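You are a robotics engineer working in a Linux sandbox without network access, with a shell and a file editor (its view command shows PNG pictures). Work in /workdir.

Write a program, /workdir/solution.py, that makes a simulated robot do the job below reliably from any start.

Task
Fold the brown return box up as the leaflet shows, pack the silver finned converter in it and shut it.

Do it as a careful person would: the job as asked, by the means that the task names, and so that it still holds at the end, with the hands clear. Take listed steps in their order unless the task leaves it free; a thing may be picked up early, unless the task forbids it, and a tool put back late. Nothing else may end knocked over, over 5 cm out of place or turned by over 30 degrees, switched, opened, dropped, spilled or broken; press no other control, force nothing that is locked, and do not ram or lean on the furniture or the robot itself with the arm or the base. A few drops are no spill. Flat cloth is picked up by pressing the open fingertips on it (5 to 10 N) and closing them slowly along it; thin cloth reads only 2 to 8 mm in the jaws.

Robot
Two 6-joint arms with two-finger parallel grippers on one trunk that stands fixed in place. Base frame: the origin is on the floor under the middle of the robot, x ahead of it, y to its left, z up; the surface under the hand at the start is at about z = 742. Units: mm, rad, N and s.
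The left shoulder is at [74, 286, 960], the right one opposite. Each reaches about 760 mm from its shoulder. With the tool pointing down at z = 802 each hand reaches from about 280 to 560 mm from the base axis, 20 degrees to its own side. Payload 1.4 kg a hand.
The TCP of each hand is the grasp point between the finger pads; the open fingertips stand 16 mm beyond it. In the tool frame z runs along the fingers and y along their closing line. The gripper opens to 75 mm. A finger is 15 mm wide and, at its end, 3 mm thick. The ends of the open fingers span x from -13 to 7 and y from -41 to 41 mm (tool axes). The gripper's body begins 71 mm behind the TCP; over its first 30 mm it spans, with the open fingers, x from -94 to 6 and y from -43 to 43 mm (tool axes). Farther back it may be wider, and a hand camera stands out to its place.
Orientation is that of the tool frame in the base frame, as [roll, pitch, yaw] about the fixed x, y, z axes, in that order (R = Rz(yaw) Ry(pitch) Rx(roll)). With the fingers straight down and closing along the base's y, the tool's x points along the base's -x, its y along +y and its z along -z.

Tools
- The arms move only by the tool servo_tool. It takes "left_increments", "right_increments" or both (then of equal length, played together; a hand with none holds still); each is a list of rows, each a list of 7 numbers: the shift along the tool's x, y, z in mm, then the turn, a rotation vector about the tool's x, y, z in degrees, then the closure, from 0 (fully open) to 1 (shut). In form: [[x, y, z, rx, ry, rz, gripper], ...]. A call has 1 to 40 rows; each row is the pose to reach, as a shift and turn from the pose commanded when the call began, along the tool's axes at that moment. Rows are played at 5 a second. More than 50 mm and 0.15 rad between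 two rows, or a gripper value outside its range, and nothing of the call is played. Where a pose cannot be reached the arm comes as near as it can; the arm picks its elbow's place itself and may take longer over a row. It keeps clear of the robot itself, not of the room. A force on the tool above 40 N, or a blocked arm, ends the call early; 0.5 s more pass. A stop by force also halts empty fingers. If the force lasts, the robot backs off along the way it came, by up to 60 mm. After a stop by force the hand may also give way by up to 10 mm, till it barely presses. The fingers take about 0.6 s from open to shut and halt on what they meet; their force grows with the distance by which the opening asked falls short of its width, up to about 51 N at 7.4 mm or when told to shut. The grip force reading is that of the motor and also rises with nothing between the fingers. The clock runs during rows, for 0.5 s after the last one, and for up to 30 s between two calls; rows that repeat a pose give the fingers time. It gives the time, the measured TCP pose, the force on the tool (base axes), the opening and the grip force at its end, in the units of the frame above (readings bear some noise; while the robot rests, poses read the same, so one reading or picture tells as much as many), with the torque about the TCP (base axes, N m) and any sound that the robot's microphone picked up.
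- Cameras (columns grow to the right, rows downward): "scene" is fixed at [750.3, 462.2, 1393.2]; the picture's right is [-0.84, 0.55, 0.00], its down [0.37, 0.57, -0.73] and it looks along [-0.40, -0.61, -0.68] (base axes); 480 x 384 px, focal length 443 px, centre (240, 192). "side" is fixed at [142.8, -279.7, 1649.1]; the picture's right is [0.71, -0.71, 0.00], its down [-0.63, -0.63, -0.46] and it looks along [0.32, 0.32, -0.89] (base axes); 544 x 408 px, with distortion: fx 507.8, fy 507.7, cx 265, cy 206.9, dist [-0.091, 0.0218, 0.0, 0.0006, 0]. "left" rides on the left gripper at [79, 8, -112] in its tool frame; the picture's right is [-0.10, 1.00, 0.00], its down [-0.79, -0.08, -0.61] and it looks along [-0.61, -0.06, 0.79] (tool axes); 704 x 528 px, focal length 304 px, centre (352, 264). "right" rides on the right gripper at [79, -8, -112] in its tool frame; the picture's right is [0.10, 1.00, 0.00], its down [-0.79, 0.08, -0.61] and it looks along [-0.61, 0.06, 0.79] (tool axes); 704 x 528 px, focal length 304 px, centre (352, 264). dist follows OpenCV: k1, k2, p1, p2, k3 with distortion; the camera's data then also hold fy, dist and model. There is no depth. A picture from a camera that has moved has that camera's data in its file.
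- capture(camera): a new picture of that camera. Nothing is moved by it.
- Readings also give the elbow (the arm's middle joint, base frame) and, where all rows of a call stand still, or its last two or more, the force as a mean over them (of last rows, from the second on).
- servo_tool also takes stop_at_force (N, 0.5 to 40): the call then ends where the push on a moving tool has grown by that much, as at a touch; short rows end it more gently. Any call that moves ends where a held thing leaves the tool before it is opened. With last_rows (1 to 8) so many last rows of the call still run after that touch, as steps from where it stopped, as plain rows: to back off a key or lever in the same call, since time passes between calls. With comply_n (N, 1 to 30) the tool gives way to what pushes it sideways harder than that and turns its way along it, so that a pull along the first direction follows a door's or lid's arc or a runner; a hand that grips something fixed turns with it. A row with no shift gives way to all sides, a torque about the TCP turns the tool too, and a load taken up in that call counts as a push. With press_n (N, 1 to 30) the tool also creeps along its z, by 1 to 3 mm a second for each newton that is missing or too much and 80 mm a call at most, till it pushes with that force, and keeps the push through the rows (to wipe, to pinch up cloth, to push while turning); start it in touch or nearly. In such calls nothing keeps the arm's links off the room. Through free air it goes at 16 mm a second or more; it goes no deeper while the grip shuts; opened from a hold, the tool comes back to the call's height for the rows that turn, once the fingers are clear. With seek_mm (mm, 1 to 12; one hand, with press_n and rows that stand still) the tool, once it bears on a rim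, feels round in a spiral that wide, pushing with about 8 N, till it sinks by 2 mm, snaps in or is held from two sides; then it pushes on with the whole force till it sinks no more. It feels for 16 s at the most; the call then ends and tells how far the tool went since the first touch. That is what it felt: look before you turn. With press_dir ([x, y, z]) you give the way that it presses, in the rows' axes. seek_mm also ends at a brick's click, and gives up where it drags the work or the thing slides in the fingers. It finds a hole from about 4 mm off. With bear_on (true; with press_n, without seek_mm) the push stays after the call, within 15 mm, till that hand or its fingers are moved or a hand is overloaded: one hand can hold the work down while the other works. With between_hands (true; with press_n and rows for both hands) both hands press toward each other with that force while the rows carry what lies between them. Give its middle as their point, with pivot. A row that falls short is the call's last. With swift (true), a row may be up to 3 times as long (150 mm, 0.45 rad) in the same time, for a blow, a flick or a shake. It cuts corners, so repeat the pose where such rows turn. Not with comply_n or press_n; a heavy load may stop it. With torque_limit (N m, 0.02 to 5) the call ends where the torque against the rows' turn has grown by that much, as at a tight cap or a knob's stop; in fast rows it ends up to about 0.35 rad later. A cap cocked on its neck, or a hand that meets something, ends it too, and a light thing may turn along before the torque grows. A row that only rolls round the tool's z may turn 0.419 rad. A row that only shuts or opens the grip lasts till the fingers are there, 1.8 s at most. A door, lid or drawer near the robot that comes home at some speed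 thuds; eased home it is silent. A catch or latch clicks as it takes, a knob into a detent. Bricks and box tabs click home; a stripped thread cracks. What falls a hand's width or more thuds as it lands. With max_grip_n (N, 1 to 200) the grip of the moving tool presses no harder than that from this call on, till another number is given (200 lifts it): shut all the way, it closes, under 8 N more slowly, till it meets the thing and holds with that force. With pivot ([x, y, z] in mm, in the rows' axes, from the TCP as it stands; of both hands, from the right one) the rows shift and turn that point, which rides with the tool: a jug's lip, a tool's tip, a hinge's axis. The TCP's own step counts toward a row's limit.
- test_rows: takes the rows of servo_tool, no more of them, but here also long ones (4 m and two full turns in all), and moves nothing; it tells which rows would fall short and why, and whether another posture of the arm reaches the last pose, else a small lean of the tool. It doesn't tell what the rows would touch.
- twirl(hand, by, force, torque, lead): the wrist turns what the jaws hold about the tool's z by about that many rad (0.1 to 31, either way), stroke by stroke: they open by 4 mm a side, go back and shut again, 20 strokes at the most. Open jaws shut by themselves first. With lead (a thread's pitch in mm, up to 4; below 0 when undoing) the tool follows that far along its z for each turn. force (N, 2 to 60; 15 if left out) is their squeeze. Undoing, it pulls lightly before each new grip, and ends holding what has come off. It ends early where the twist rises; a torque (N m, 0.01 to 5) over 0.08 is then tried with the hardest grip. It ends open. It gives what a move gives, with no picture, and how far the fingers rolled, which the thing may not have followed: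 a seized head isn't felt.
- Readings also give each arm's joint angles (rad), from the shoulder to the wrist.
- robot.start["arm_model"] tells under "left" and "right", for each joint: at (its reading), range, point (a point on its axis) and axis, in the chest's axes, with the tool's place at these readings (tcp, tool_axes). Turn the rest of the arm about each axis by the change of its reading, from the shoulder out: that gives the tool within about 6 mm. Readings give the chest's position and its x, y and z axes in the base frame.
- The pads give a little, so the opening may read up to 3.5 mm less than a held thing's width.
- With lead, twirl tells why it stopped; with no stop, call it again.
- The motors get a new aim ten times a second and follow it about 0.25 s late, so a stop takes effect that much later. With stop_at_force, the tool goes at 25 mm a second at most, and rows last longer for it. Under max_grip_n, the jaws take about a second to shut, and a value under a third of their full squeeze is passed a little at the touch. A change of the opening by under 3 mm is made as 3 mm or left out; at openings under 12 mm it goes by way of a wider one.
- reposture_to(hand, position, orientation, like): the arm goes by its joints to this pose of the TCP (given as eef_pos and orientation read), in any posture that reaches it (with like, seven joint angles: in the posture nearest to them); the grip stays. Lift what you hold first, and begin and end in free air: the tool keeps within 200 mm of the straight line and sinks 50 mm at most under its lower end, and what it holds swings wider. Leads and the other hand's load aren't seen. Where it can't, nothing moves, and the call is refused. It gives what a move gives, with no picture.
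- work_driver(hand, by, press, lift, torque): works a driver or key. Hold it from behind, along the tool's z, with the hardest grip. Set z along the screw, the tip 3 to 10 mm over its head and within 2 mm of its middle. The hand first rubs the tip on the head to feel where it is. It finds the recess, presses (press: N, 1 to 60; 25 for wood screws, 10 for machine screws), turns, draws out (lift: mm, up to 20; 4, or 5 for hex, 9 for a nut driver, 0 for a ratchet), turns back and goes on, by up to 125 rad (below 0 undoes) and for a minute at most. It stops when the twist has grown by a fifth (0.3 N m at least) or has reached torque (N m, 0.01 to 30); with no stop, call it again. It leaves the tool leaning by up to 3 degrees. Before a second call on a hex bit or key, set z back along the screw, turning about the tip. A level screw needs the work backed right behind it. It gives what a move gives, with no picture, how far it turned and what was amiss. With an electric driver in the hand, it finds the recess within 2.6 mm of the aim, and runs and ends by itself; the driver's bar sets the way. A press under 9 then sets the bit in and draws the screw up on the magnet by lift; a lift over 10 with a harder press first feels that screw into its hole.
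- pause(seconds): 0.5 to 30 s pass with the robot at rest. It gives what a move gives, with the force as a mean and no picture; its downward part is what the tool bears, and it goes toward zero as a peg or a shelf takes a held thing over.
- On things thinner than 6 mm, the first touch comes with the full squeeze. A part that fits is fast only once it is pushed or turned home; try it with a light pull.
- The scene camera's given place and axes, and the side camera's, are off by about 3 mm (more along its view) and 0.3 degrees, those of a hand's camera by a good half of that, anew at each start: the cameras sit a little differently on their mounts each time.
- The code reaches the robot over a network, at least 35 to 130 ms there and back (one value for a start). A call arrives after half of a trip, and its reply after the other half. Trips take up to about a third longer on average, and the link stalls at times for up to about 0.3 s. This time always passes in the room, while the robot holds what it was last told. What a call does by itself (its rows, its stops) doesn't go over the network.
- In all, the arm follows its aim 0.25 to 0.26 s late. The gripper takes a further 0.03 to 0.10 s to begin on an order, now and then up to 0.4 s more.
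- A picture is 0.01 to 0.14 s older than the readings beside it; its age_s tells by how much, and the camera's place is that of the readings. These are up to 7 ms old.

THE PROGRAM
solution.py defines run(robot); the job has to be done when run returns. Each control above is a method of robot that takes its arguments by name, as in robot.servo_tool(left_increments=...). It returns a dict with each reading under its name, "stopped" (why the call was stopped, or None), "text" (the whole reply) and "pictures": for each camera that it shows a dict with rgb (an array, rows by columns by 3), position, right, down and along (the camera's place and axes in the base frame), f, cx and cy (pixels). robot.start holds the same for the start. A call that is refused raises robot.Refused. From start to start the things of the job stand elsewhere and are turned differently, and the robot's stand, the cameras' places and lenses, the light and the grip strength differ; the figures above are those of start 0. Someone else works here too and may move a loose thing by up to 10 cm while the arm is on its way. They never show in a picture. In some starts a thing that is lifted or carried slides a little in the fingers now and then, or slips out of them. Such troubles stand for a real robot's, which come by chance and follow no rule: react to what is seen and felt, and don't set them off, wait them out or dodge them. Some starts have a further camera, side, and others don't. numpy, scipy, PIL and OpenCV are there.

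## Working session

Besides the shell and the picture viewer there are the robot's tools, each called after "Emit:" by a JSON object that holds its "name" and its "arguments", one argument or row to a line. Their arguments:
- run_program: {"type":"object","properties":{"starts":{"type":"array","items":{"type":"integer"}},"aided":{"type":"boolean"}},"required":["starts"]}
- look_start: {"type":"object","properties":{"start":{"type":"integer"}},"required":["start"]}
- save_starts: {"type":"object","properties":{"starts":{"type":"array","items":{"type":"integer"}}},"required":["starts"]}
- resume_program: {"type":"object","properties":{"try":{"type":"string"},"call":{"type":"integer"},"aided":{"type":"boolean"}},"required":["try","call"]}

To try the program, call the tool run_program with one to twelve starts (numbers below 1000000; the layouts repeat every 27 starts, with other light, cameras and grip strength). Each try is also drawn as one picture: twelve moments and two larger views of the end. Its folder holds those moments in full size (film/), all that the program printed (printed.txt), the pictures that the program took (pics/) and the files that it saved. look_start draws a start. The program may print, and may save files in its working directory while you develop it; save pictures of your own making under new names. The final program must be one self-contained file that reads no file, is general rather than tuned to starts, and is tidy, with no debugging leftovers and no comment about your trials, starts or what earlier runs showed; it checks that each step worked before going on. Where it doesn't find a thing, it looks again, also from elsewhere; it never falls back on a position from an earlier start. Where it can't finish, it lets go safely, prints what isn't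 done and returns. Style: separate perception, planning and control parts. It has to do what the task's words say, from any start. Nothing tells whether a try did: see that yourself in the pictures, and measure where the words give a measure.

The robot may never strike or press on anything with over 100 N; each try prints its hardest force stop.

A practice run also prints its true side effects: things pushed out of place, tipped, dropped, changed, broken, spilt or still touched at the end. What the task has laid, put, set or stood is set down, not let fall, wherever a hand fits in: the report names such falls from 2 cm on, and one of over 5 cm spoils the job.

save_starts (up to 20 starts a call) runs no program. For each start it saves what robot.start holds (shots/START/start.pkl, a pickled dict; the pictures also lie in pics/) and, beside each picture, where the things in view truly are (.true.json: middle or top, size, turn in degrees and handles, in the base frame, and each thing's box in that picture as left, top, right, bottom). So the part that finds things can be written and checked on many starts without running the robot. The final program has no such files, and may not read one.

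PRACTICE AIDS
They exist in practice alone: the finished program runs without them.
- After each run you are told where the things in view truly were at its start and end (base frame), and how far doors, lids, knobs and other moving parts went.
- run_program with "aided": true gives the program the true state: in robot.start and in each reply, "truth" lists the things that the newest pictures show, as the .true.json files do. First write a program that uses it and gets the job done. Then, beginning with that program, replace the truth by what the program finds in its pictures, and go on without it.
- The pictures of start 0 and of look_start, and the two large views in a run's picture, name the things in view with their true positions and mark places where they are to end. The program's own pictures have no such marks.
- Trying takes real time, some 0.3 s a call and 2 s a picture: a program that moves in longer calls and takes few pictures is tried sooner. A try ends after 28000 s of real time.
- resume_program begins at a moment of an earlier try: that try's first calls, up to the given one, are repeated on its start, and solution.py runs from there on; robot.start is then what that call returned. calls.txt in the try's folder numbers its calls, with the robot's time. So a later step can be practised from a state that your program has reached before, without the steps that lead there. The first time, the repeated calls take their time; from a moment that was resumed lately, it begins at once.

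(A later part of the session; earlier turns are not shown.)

```bash
cd /workdir; pkill -f "sleep 120"; pkill -f mon.txt; echo 33; awk '($1>=188 && $1<=200) || ($1>=208 && $1<=217) || ($1>=230 && $1<=239)' runs/068_start33/trace.txt | cut -c1-150; echo 52;  awk '($1>=208 && $1<=217)|| ($1>=265 && $1<=272)' runs/068_start52/trace.txt | cut -c1-150; echo 28; awk '($1>=170 && $1<=245)' runs/068_start28/trace.txt | grep -E "aim \(0 -?1[12]" | cut -c1-150; grep -E "==|Trying" runs/068_start28/printed.txt | head -12 | cut -c1-150
```

```text
33
188 r aim (0 -52 14) is (0 -52 17) open 45.1 F[0.6 -0.1 0.6] o[1.4 -0.4 0.3] | [378.4, 97.0, -7.3] 
189 r aim (0 -52 3) is (-3 -53 2) open 45.1 F[-4.9 -7.4 22.3] o[2.5 0.1 0.0] | [378.4, 97.0, -7.3] 
191 l aim (0 129 70) is (-3 130 70) open 30.1 F[-1.9 0.0 0.7] o[-3.2 -7.6 22.2] | [378.4, 97.0, -7.3] 
192 l aim (0 128 14) is (0 128 17) open 30.1 F[0.5 0.4 1.4] o[-3.4 -6.5 22.4] | [378.4, 97.0, -7.3] 
193 l aim (0 126 1) is (-1 127 0) open 30.1 F[0.5 0.6 2.3] o[-3.2 -5.9 22.2] | [378.4, 97.0, -7.3] 
194 l aim (0 116 0) is (0 115 0) open 31.8 F[1.5 17.2 2.6] o[-2.4 -6.8 24.3] | [378.6, 97.0, -7.3] 
195 l aim (0 111 22) is (0 112 16) open 31.1 F[0.5 14.6 0.7] o[-1.6 -6.9 23.1] | [378.6, 97.0, -7.3] ls25
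196 l aim (0 129 16) is (-1 128 17) open 30.1 F[-0.2 -0.2 0.9] o[-2.0 -6.7 22.4] | [378.6, 97.0, -7.3] ls8
197 l aim (0 113 0) is (0 114 1) open 30.4 F[2.5 3.9 3.7] o[-2.3 -6.7 22.7] | [378.6, 97.0, -7.3] ls8
198 l aim (0 57 19) is (-1 59 23) open 30.1 F[-0.5 2.0 4.8] o[-2.4 -5.5 23.1] | [378.6, 97.0, -7.3] ls135
199 l aim (0 100 75) is (-4 100 71) open 30.1 F[0.4 -0.9 -0.7] o[-1.3 -6.1 22.5] | [378.8, 97.0, -7.0] ls70
200 l aim (-51 161 165) is (-51 158 164) open 0.0 F[1.7 -0.1 -0.9] o[-1.4 -6.0 22.1] | [378.8, 97.4, -7.2] ls70
208 l aim (0 52 14) is (1 51 17) open 44.8 F[0.1 0.5 0.9] o[0.7 0.3 -0.8] | [379.0, 98.0, -7.0] ls70
209 l aim (0 52 3) is (-4 52 1) open 44.8 F[-1.2 4.5 17.8] o[0.0 0.3 -1.3] | [379.0, 97.6, -7.2] ls70
211 r aim (0 -130 70) is (0 -132 73) open 30.1 F[-1.2 -2.2 1.6] o[-0.8 5.4 19.1] | [379.0, 97.4, -7.2] ls70
212 r aim (0 -128 14) is (2 -129 18) open 30.1 F[0.9 -1.2 0.3] o[-0.6 4.5 18.1] | [379.0, 97.0, -7.0] ls70
213 r aim (0 -126 1) is (0 -130 0) open 29.7 F[-0.9 -1.1 3.3] o[-0.4 5.0 19.0] | [379.0, 97.0, -7.0] ls70
214 r aim (1 -106 1) is (1 -106 1) open 29.7 F[0.2 -1.2 0.7] o[-0.4 1.5 3.1] | [379.4, 98.6, -7.5] ls70
215 r aim (1 -106 1) is (3 -101 2) open 30.1 F[1.1 -0.2 -0.5] o[-0.9 1.8 2.5] | [379.4, 98.6, -7.5] ls70
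216 r aim (1 -106 1) is (3 -101 2) open 30.1 F[0.7 0.6 0.9] o[-0.2 0.6 2.2] | [379.4, 98.6, -7.5] ls70
217 r aim (1 -108 105) is (1 -103 102) open 30.1 F[1.8 1.7 -1.4] o[-0.6 0.8 3.2] | [379.4, 98.4, -7.5] ls70
230 r aim (0 -130 70) is (0 -121 72) open 30.1 F[-2.5 -1.4 -0.2] o[2.3 6.0 20.4] | [379.4, 98.0, -7.3] ls70
231 r aim (0 -129 14) is (3 -114 17) open 30.1 F[-0.3 -0.4 0.7] o[2.4 6.0 20.6] | [379.4, 98.0, -7.3] ls70
232 r aim (0 -127 1) is (2 -115 3) open 30.1 F[-1.7 -2.8 3.0] o[2.5 6.7 20.6] | [379.2, 98.0, -7.3] ls70
233 r aim (0 -117 0) is (19 0 34) open 29.4 F[-2.3 -6.7 -0.5] o[2.2 8.1 20.0] | [379.2, 98.0, -7.3] ls70
234 r aim (0 -111 22) is (17 -5 48) open 29.7 F[-2.4 -4.5 -0.6] o[2.9 7.7 19.8] | [379.0, 97.6, -7.2] ls70
235 r aim (0 -130 16) is (0 -116 14) open 30.1 F[2.3 1.9 -1.1] o[3.4 6.7 18.9] | [379.0, 97.4, -7.2] ls70
236 r aim (0 -114 0) is (-1 -115 3) open 30.4 F[-2.3 -9.6 8.0] o[1.5 7.0 20.1] | [378.8, 97.4, -7.5] ls70
237 r aim (0 -57 19) is (2 -45 18) open 30.1 F[-1.8 -1.1 0.5] o[2.2 7.2 19.9] | [378.8, 97.0, -7.3] ls70
238 r aim (0 -100 75) is (1 -89 74) open 30.1 F[2.5 1.0 -1.3] o[2.1 6.1 20.6] | [378.6, 97.0, -7.3] ls70
239 r aim (-18 -168 165) is (-18 -162 160) open 0.0 F[-1.6 -0.9 -1.7] o[1.8 5.9 19.6] | [378.6, 96.8, -7.5] ls70
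52
208 l aim (0 52 14) is (2 54 17) open 44.9 F[-0.9 0.0 1.0] o[0.6 0.1 -0.3] | [372.0, 90.8, -6.4] ls70
209 l aim (0 52 3) is (-3 54 1) open 45.2 F[0.5 6.8 19.5] o[1.3 0.4 -1.0] | [372.0, 90.8, -6.4] ls70
211 r aim (0 -130 70) is (0 -130 70) open 30.0 F[-2.4 -3.4 -0.1] o[0.8 7.1 21.1] | [372.0, 90.2, -6.4] ls70
212 r aim (0 -129 14) is (4 -128 18) open 30.0 F[-0.2 0.3 1.2] o[0.7 6.8 21.5] | [372.0, 90.2, -6.4] ls70
213 r aim (0 -127 1) is (2 -130 2) open 29.7 F[0.8 0.6 2.7] o[0.9 6.3 21.1] | [372.0, 90.2, -6.4] ls70
214 r aim (2 -106 3) is (2 -106 3) open 30.0 F[-0.2 -1.2 0.6] o[0.5 1.4 3.6] | [372.0, 89.8, -6.4] ls70
215 r aim (2 -106 3) is (3 -104 3) open 30.0 F[1.2 0.3 0.2] o[0.0 1.4 3.4] | [372.0, 89.8, -6.4] ls70
216 r aim (2 -106 3) is (3 -104 3) open 30.0 F[0.0 0.4 0.9] o[-0.9 1.0 3.0] | [372.0, 89.8, -6.4] ls70
217 r aim (2 -108 105) is (4 -104 102) open 30.0 F[0.0 0.4 -1.7] o[0.0 1.4 2.5] | [372.0, 89.8, -6.4] ls70
265 l aim (0 52 14) is (-1 54 15) open 44.9 F[-0.7 -0.3 0.8] o[1.5 1.6 1.5] | [373.0, 93.8, -6.4] ls70
266 l aim (0 52 3) is (-2 53 0) open 44.9 F[1.4 6.8 23.6] o[1.6 1.9 0.0] | [373.0, 93.8, -6.4] ls70
268 r aim (0 -130 70) is (4 -124 71) open 30.0 F[-1.7 -1.3 -0.2] o[3.0 5.4 22.3] | [372.8, 93.2, -6.4] ls70
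269 r aim (0 -129 14) is (7 -117 16) open 30.0 F[1.4 1.1 1.2] o[2.1 5.9 22.0] | [372.8, 93.2, -6.4] ls70
270 r aim (0 -127 1) is (5 -119 4) open 30.0 F[-1.4 -0.9 5.6] o[1.2 6.1 21.9] | [372.8, 93.2, -6.4] ls70
271 r aim (21 9 41) is (21 9 41) open 30.0 F[3.8 3.1 -2.6] o[1.1 0.7 2.6] | [372.6, 94.2, -6.1] ls70
272 r aim (21 9 41) is (21 10 41) open 30.0 F[0.6 -1.1 -0.8] o[-0.6 2.2 1.8] | [372.6, 94.2, -6.1] ls70
28
187 l aim (0 128 14) is (2 129 17) open 30.4 F[-0.1 -0.2 1.5] o[1.0 -6.7 20.7] | [357.0, 94.0, 4.9] 
188 l aim (0 126 1) is (2 129 0) open 30.2 F[-0.7 0.9 1.9] o[-0.1 -7.2 21.9] | [357.0, 94.0, 4.9] 
189 l aim (0 116 0) is (1 117 1) open 32.0 F[1.7 17.9 1.6] o[0.2 -8.7 22.0] | [357.0, 94.0, 4.9] 
190 l aim (0 111 22) is (16 30 34) open 30.4 F[-0.6 0.3 0.7] o[-0.5 -7.9 21.1] | [357.0, 94.0, 4.9] 
192 l aim (0 113 0) is (2 118 1) open 30.8 F[0.1 6.4 4.0] o[-0.6 -7.8 22.3] | [357.0, 94.4, 5.0] 
197 l aim (0 129 70) is (1 130 72) open 30.4 F[-0.9 0.1 0.4] o[0.0 -6.9 21.1] | [357.0, 95.2, 5.0] 
198 l aim (0 128 14) is (2 128 17) open 30.4 F[1.2 0.7 0.9] o[0.5 -6.9 21.3] | [357.0, 95.4, 5.0] 
199 l aim (0 126 1) is (0 128 0) open 30.4 F[-2.2 1.7 2.2] o[0.1 -6.9 20.7] | [357.0, 95.4, 5.0] 
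200 l aim (0 116 0) is (0 115 0) open 32.0 F[-4.2 19.6 4.4] o[0.1 -8.7 22.5] | [357.0, 95.4, 5.0] 
201 l aim (0 111 22) is (1 112 17) open 31.7 F[-0.7 15.7 2.3] o[0.1 -7.6 22.1] | [357.0, 95.0, 4.9] ls27
202 l aim (0 129 16) is (0 129 17) open 30.4 F[0.8 -1.0 -0.6] o[0.5 -6.3 21.4] | [357.0, 95.0, 4.9] ls9
203 l aim (0 113 0) is (3 113 1) open 30.6 F[0.7 4.0 2.1] o[0.0 -7.2 20.6] | [357.0, 95.4, 5.0] ls11
217 r aim (0 -129 70) is (0 -131 71) open 30.1 F[-2.4 -2.3 0.0] o[0.9 7.0 20.8] | [357.0, 95.8, 5.0] ls70
218 r aim (0 -128 14) is (1 -128 18) open 30.1 F[0.6 0.5 -0.1] o[0.7 6.7 21.0] | [357.0, 95.6, 5.0] ls70
219 r aim (0 -126 1) is (-2 -129 2) open 29.9 F[0.0 -1.5 3.9] o[0.7 6.2 20.5] | [357.0, 95.4, 5.0] ls70
220 r aim (0 -116 0) is (0 -118 1) open 31.7 F[-0.4 -21.6 3.6] o[0.4 7.1 22.2] | [357.0, 95.6, 5.0] ls70
221 r aim (0 -111 22) is (2 -116 10) open 31.3 F[0.8 -16.2 -0.5] o[0.4 8.7 22.3] | [357.2, 96.2, 5.3] ls70 rs15
222 r aim (0 -129 16) is (-2 -128 12) open 30.1 F[2.6 1.3 0.1] o[-0.6 7.5 21.0] | [357.2, 96.0, 5.4] ls70 rs5
223 r aim (0 -113 0) is (0 -116 2) open 30.2 F[-2.2 -6.6 3.0] o[0.1 7.0 21.3] | [357.2, 95.8, 5.3] ls70 rs6
== 0 find the blank and calibrate the arms on it: ok, attempts 1, call 100, t 165
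== 1 put the converter out of the way: ok, attempts 2, call 158, t 265
== 2 lay the blank straight: ok, attempts 2, call 180, t 304
== 3 fold up the left side: ok, attempts 2, call 207, t 362
== 4 fold up the right side: ok, attempts 1, call 227, t 406
== 5 fold in the right front ear: ok, attempts 1, call 242, t 445
== 6 prop the right side on its back ear: ok, attempts 1, call 249, t 472
== 7 fold in the left front ear: ok, attempts 2, call 272, t 538
== 8 prop the left side on its back ear: ok, attempts 1, call 279, t 559
== 9 turn the box crosswise: ok, attempts 2, call 307, t 613
== 10 lift the front wall: ok, attempts 1, call 322, t 645
== 11 crease the front wall's top: ok, attempts 1, call 337, t 672
```

```bash
cd /workdir; wc -l src/*.py; ls
```

```text
  124 src/1_head.py
  225 src/2_models.py
  288 src/3_perception.py
  240 src/4_control.py
  496 src/5_planning.py
  422 src/6_job.py
 1795 total
dev
pics
runs
shots
solution.py
src
start0
v
```

```bash
cd /workdir; cat src/6_job.py
```

```text
# -------------------------------------------------------------------------------------- the job

FRONT = ("front wall", "wall top", "inner wall")
PROPPED = ("left side", "right side", "left back ear", "right back ear")
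LOCKED = {"front wall": 89, "wall top": 81, "inner wall": 98, "left side": 88, "right side": 88, "left front ear": 90, "right front ear": 90}
WINGS = ("right wing", "left wing")
FOLD_RANGES = {
    "left side": (0, 100), "right side": (0, 100), "left front ear": (0, 110), "right front ear": (0, 110),
    "left back ear": (-95, 110), "right back ear": (-95, 110), "front wall": (0, 92), "wall top": (0, 95), "inner wall": (0, 105),
    "back wall": (0, 92), "lid": (-5, 100), "left wing": (0, 110), "right wing": (0, 110), "flap": (0, 110),
}
LOOKOUTS = ((165, 165), (110, 200), (210, 190))


@dataclass(frozen=True)
class Step:
    """A goal, the test that it is reached, the action that gets there, and the panels that may move meanwhile."""

    goal: str
    reached: object
    action: object
    panels: tuple = ()
    attempts: int = 4


class Job:
    def __init__(self, robot):
        self.rig = Rig(robot)
        self.arms = self.rig.arms
        self.models = {hand: arm.model for hand, arm in self.arms.items()}
        self.box = Box(WORK_CENTRE)
        self.strip = self.sites = self.converter = None
        self.holds = {}
        self.watched = ()
        self.attempt = 0
        self.creased_wings = set()
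        self.packed = False

    def steps(self):
        def folded(name, least):
            return lambda: self.box.angles[name] * np.sign(least) >= abs(least)

        def box_at(site, distance=12, angle=6):
            return lambda: near(self.box.place, getattr(self.sites, site), distance, angle)

        yield Step("find the blank and calibrate the arms on it", lambda: self.sites is not None, self.calibrate)
        yield Step("put the converter out of the way", self.converter_parked, self.park_converter, attempts=7)
        yield Step("lay the blank straight", box_at("sides"), lambda: self.drag(self.sites.sides), attempts=7)
        for hand in HANDS:
            name = f"{hand} side"
            yield Step(f"fold up the {name}", folded(name, 52), partial(self.fold_side, hand), (name,))
        for hand in HANDS[::-1]:
            side, front, back = (f"{hand} {part}" for part in ("side", "front ear", "back ear"))
            yield Step(f"fold in the {front}", folded(front, 72), partial(self.fold_ear, front, 160, 80), (side, front))
            yield Step(f"prop the {side} on its back ear", folded(back, -38), partial(self.fold_ear, back, -130, 88), (side, back))
        yield Step("turn the box crosswise", box_at("front"), self.turn_box, PROPPED, 6)
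        yield Step("lift the front wall", folded("front wall", 17), self.lift_front, FRONT + PROPPED)
        yield Step("crease the front wall's top", lambda: sum(self.box.angles[name] for name in FRONT) > 65, self.bend_front, FRONT + PROPPED)
        yield Step("roll the inner wall in and lock its tabs", folded("front wall", 76), self.lock_front, FRONT + PROPPED)
        for hand in HANDS:
            name = f"{hand} back ear"
            yield Step(f"fold in the {name}", folded(name, 83), partial(self.fold_in_back_ear, name), (name,))
        yield Step("raise the back wall", folded("back wall", 26), self.raise_back_wall, ("back wall", "lid"))
        for name in WINGS:
            yield Step(f"fold the {name}", folded(name, 66), partial(self.fold_wing, name), ("back wall", name))
        for name in WINGS:
            yield Step(f"crease the {name}", lambda name=name: name in self.creased_wings, partial(self.crease_wing, name), ("back wall", name))
        yield Step("fold the flap", folded("flap", 56), self.fold_flap, ("back wall", "lid", "flap"))
        yield Step("pack the converter", lambda: self.packed, self.pack, ("back wall",), attempts=6)
        yield Step("shut the lid", lambda: self.box.angles["back wall"] > 78 < self.box.angles["lid"], self.shut, ("back wall", "lid"))

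    def achieve(self, step):
        """Work at a step until a look at the box shows that it is done."""
        self.watched = step.panels
        for self.attempt in range(step.attempts):
            if step.reached():
                return True
            try:
                step.action()
                self.look()
            except Trouble as trouble:
                print(f"Trying to {step.goal}: {trouble}.")
                self.start_afresh()
        return step.reached()

    def start_afresh(self):
        self.let_go()
        try:
            if self.sites is not None:
                self.look()
        except Trouble as trouble:
            print(f"Looking again: {trouble}.")

    def let_go(self):
        """Both hands let go of what they hold and draw clear of the box."""
        for hand in sorted(HANDS, key=lambda hand: hand in self.holds):
            for _ in range(3):
                try:
                    self.release(hand)
                    break
                except Trouble as trouble:
                    print(f"Drawing back the {hand} hand: {trouble}.")

    # Looking

    def free_hands(self):
        """The hands that hold nothing; the one that reaches farther across comes first."""
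        return sorted(set(HANDS) - set(self.holds), key=lambda hand: SIDE_OF[hand] * (self.arms[hand].aim.point[1] - self.box.place[1]))

    def views_from(self, place, out, height, opening=0):
        """Views by the free hands alone: an arm under load bends, which puts its camera off."""
        hands = self.free_hands()
        for hand in hands:
            self.rig.hop(hand, perch(hand, place, out, height, opening))
        return [self.rig.view(hand) for hand in hands]

    def look(self):
        """Find the box anew, from other places too if need be."""
        ranges = {name: FOLD_RANGES[name] for name in self.watched}
        for lookout in LOOKOUTS:
            views = self.views_from(self.box.place, *lookout)
            box = fit_box(views, self.box, ranges)
            if misfit(views, box) > POOR_FIT:
                box = fit_box(views, search_box(views, self.box, 130, 60), ranges)
            if misfit(views, box) <= POOR_FIT:
                self.box = box
                return views
        raise Trouble("the box is not to be seen")

    def check_box_in_place(self):
        before = self.box.place
        self.look()
        if not near(before, self.box.place, 12, 7):
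            raise Trouble("the box has moved")

    def find_blank(self):
        for offset in (0, -70, 70):
            views = self.views_from(WORK_CENTRE + (0, offset, 0), 130, 200, WIDE_OPEN)
            for view in views:
                box = search_box([view], Box(WORK_CENTRE), 200, 180)
                if blank_in_camera(view, box) is not None:
                    return box
        raise Trouble("the blank is not to be seen")

    def calibrate(self):
        """Both cameras view the flat blank from many postures, which tells where the hands truly are."""
        self.box = self.find_blank()
        views = self.views_from(self.box.place, *LOOKOUTS[0], WIDE_OPEN)
        for hand in HANDS:
            self.rig.hop(OTHER[hand], aside(OTHER[hand], self.box.place))
            for aim in calibration_aims(self.models[hand], hand, self.box):
                self.rig.hop(hand, aim)
                views.append(self.rig.view(hand))
            self.rig.hop(hand, perch(hand, self.box.place))
        views += self.views_from(self.box.place, *LOOKOUTS[0], WIDE_OPEN)
        poses = [blank_in_camera(view, search_box([view], self.box, 60, 18)) for view in views]
        sightings = [(view, *found) for view, found in zip(views, poses) if found is not None]
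        if min(sum(view.hand == hand for view, _, _ in sightings) for hand in HANDS) < 12:
            raise Trouble("the blank shows in too few pictures")
        errors, place, misses = calibrate(self.models, sightings, self.box.place)
        if np.percentile(misses, 90) > 12:
            raise Trouble("the blank has moved")
        for hand, arm in self.arms.items():
            tips = tips_in_camera(arm.model, [view for view in views if view.hand == hand])
            arm.recalibrate(errors[hand], tips)
        for view in views:
            view.camera = self.models[view.hand].camera(view.joints)
        self.box = Box(place)
        self.strip = find_strip(views, self.box)
        self.sites = choose_sites(self.strip)

    def locate_converter(self):
        """Look for the converter where it was seen last, then all over the strip."""
        self.let_go()
        spots = [(self.strip.front + x, self.strip.right + y) for x, y in ((130, 110), (250, 130), (60, 190), (250, 280), (130, 300))]
        for x, y in ([] if self.converter is None else [self.converter[:2] + (0, 60)]) + spots:
            self.converter = find_converter(self.views_from((x, y), 110, 190), self.strip, np.array([x + 40, y - 30]), 250)
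            if self.converter is not None:
                return
        raise Trouble("the converter is not to be seen")

    # Holding and working

    def release(self, hand):
        """The hand lets go, draws back along its fingers and rises."""
        arm = self.arms[hand]
        aim = arm.aim.eased()
        if aim.point[2] < TABLE + 100:
            loose = aim.opened(max(aim.opening, 24) if arm.opening > 1.2 else 0)
            away = loose.raised(6).drawn_back(45)
            self.rig.run(hand, Stroke([arm.aim.eased(0.5), aim], 10, 0), Stroke([loose], rest=2, grip=FULL_GRIP),
                         Stroke([loose.raised(6), away, away.raised(max(TABLE + 105 - away.point[2], 0))], 15, 0))
        self.holds.pop(hand, None)
        if hand in self.rig.adrift:
            self.rig.regain(hand)

    def hold(self, hand, plan):
        """Hold the box down at the planned spot, unless the hand does so already."""
        if self.holds.get(hand) is plan:
            return
        self.let_go()
        self.holds[hand] = plan
        self.rig.hop(OTHER[hand], perch(OTHER[hand], self.box.place))
        self.rig.hop(hand, plan(self.box, hand).raised(67))
        self.check_box_in_place()
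        self.rig.run(hand, *press_strokes(plan(self.box, hand)))
        self.check_box_in_place()

    def clamp(self):
        """The right hand takes the box by its doubled front wall, unless it has it already."""
        if self.holds.get("right") is on_front_wall:
            return
        self.let_go()
        self.look()
        self.holds["right"] = on_front_wall
        self.perform("right", [Stroke([on_front_wall(self.box, z, 36) for z in (85, 52)]), Stroke([on_front_wall(self.box, 14, 36)], 10),
                               Stroke([on_front_wall(self.box, 14, 0)], rest=6, grip=30)])
        if not 5 < self.arms["right"].opening < 14:
            raise Trouble("the fingers missed the front wall")
        self.check_box_in_place()

    def perform(self, hand, strokes):
        self.rig.hop(hand, strokes[0].aims[0])
        self.rig.run(hand, *strokes)

    def pinch(self, hand, pinch):
        self.perform(hand, pinch.take)
        if not 0.8 < self.arms[hand].opening < 5:
            raise Trouble("the fingers missed the card")
        self.rig.run(hand, *pinch.turn, *pinch.let_go)

    def expect(self, angles):
        self.box = self.box.folded(angles)

    def move_box_by_clamp(self, site):
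        self.clamp()
        if not near(self.box.place, site, 12, 6):
            grasp = inv(self.box.frame) @ self.arms["right"].aim.pose
            start, end = (Aim(frame @ grasp, 0) for frame in (self.box.frame, on_table(site)))
            self.rig.run("right", Stroke([start.raised(4), end.raised(4), end.pushing((0, 0, -10))], 10, 2, 0.06))
            self.box = self.box.at(site)
            self.look()

    def carry_converter(self, plan):
        """Take the converter where it is seen from right above it, and set it down as planned."""
        for _ in range(3):
            carry = plan(self.converter)
            if carry is None:
                raise Trouble("the converter is out of reach")
            hand, arm, before = carry.hand, self.arms[carry.hand], self.converter
            self.rig.hop(OTHER[hand], aside(OTHER[hand], self.box.place))
            self.rig.hop(hand, carry.take.opened(WIDE_OPEN).raised(67))
            self.converter = find_converter([self.rig.view(hand)], self.strip, before, 130)
            if self.converter is None:
                raise Trouble("the converter is gone")
            if norm(self.converter[:2] - before[:2]) < 25 and abs(wrap(self.converter[2] - before[2], 180)) < 15:
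                break
        carry = plan(self.converter)
        if carry is None or carry.hand != hand:
            raise Trouble("the converter has moved")
        self.perform(hand, [Stroke([carry.take.opened(WIDE_OPEN).raised(height) for height in (67, 35)], within=3, tries=2)])
        self.rig.run(hand, Stroke([carry.take.opened(WIDE_OPEN).moved(arm.bias * (1, 1, 0))], 12), Stroke([carry.take], rest=5, grip=FULL_GRIP))
        if not 44 < arm.opening < 55:
            self.open_and_rise(hand, WIDE_OPEN)
            raise Trouble("the fingers missed the converter")
        try:
            self.rig.play(hand, arm.path(Stroke(carry.way, 12)))
            self.rig.run(hand, Stroke(carry.way[-1:], within=2))
            self.rig.play(hand, arm.path(Stroke([carry.put.moved(arm.bias * (1, 1, 0))], 6, 2)))
            self.converter = np.r_[carry.put.point[:2], wrap(place_of(carry.put.pose)[2], 180)]
        except Trouble:
            if arm.opening > 40:
                self.rig.play(hand, arm.path(Stroke([arm.aim.moved((0, 0, carry.put.point[2] - arm.aim.point[2]))], 6)))
            raise
        finally:
            self.open_and_rise(hand, 57)

    def open_and_rise(self, hand, opening):
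        loose = self.arms[hand].aim.eased().opened(opening)
        self.rig.run(hand, Stroke([loose], rest=3), Stroke([loose.raised(70)], 10, 0))

    # The steps' actions

    def converter_parked(self):
        return self.converter is not None and near(self.converter, self.sites.parking, 28, 14)

    def park_converter(self):
        def plan(start):
            turning = (min(start[0] + 85, 430), self.strip.right + 85, 45)
            return plan_carry(self.models, start, turning, self.sites.parking) or plan_carry(self.models, start, turning, turning)

        if covers(self.box, self.sites.parking, 45):
            return self.drag(self.box.place + (0, 70, 0))
        self.locate_converter()
        if not self.converter_parked():
            self.carry_converter(plan)
            self.locate_converter()

    def drag(self, goal):
        hand, strokes, end = drag_strokes(self.models, self.box, goal)
        self.rig.hop(OTHER[hand], aside(OTHER[hand], self.box.place))
        self.perform(hand, strokes)
        self.box = end

    def fold_side(self, hand):
        self.hold(OTHER[hand], hold_on_base)
        self.perform(hand, side_strokes(self.box, hand, 18 + self.attempt))
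        self.expect({f"{hand} side": 69})

    def fold_ear(self, name, goal, wall_angle):
        hand = name.split()[0]
        self.hold(OTHER[hand], hold_on_lid)
        pinch = ear_pinch(self.models[hand], self.box, name, goal, wall_angle)
        self.pinch(hand, pinch)
        self.expect({name: spring_back(pinch.angle)})
        if goal < 0:
            self.expect({f"{hand} side": 80})

    def turn_box(self):
        self.let_go()
        self.look()
        hand, pinch, end = carry_by_side(self.models, self.box, self.sites.front)
        self.rig.hop(OTHER[hand], aside(OTHER[hand], self.box.place))
        self.pinch(hand, pinch)
        self.box = end

    def lift_front(self):
        self.hold("left", hold_between_ears)
        self.perform("right", front_lift_strokes(self.box, 12 + 2 * self.attempt))
        self.expect({"front wall": 36, "wall top": 2})

    def bend_front(self):
        self.hold("left", hold_between_ears)
        self.perform("right", front_bend_strokes(self.box))
        self.expect({"front wall": 53, "wall top": 33, "inner wall": 8})

    def lock_front(self):
        self.hold("left", hold_between_ears)
        self.rig.clicks = 0
        try:
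            self.perform("right", front_roll_strokes(self.box))
            self.expect({"front wall": 53, "wall top": 42, "inner wall": 66})
            for grip in (15, 20, 12):
                if not self.rig.clicks:
                    self.rig.run("right", *tab_strokes(self.box, grip))
        finally:
            if self.rig.clicks:
                self.expect(LOCKED)
        self.rig.run("right", Stroke([on_front_wall(self.box, 10, 20, v=FRONT_LINE)], 8, 2, grip=FULL_GRIP),
                     Stroke([on_front_wall(self.box, 80, 28, v=FRONT_LINE)], 8, 0))

    def fold_in_back_ear(self, name):
        self.hold("right", hold_on_front_wall)
        pinch = ear_pinch(self.models["left"], self.box, name, 172, 88, 9)
        self.pinch("left", pinch)
        self.expect({name: spring_back(min(pinch.angle, 160))})

    def raise_back_wall(self):
        self.clamp()
        level = self.arms["right"].aim.eased()
        reach, swing = lid_raise_strokes(self.box)
        self.rig.run("right", Stroke([pitched(self.box, level, 10)], 5, 1, 0.04))
        try:
            self.perform("left", reach)
        finally:
            self.rig.run("right", Stroke([level.pushing((0, 0, -8))], 5, 1, 0.04))
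        self.rig.run("left", *swing)
        self.expect({"back wall": 43})

    def fold_wing(self, name):
        self.move_box_by_clamp(self.sites.left_wing if name == "left wing" else self.sites.right_wing)
        pinch = wing_pinch(self.models["left"], self.box, name)
        self.pinch("left", pinch)
        self.expect({name: spring_back(pinch.angle)})

    def crease_wing(self, name):
        self.move_box_by_clamp(self.sites.packing)
        self.rig.run("right", Stroke([self.arms["right"].aim.pushing((0, 0, -20))], 5))
        *squeeze, let_go = wing_squeeze_strokes(self.box, name)
        self.perform("left", squeeze)
        if 4 < self.arms["left"].opening < 8.5:
            self.creased_wings.add(name)
            self.expect({name: 94})
        self.rig.run("left", let_go)

    def fold_flap(self):
        self.hold("right", hold_on_front_wall)
        pinch = flap_pinch(self.models["left"], self.box)
        self.pinch("left", pinch)
        self.expect({"flap": spring_back(pinch.angle), "back wall": 22})

    def converter_in_box(self):
        place = find_converter(self.look(), self.strip, self.box.place, 40, TABLE + CARD)
        return place is not None and abs(wrap(place[2] - self.box.place[2] - 90, 180)) < 25

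    def pack(self):
        self.let_go()
        if self.attempt == 0 or not self.converter_in_box():
            self.locate_converter()
            self.look()
            turning, inside = apply(self.box.frame, [(-115, 0, 0), (1.7, 0, 0)])
            self.carry_converter(lambda start: plan_carry(self.models, start, turning, (*inside[:2], self.box.place[2] + 90), CARD, 48))
        self.packed = self.converter_in_box()

    def shut(self):
        self.hold("right", hold_on_front_wall)
        self.perform("left", lid_over_strokes(self.box))
        self.holds.clear()
        for hand, stroke in tuck_strokes(self.box):
            self.rig.run(hand, stroke)
        self.expect({"back wall": 88, "lid": 93, "flap": 90})


def run(robot):
    job = Job(robot)
    steps = list(job.steps())
    for index, step in enumerate(steps):
        if not job.achieve(step):
            job.let_go()
            print("Not done:", "; ".join(left.goal for left in steps[index:]) + ".")
            return
    print("The box is folded, packed and shut.")
```

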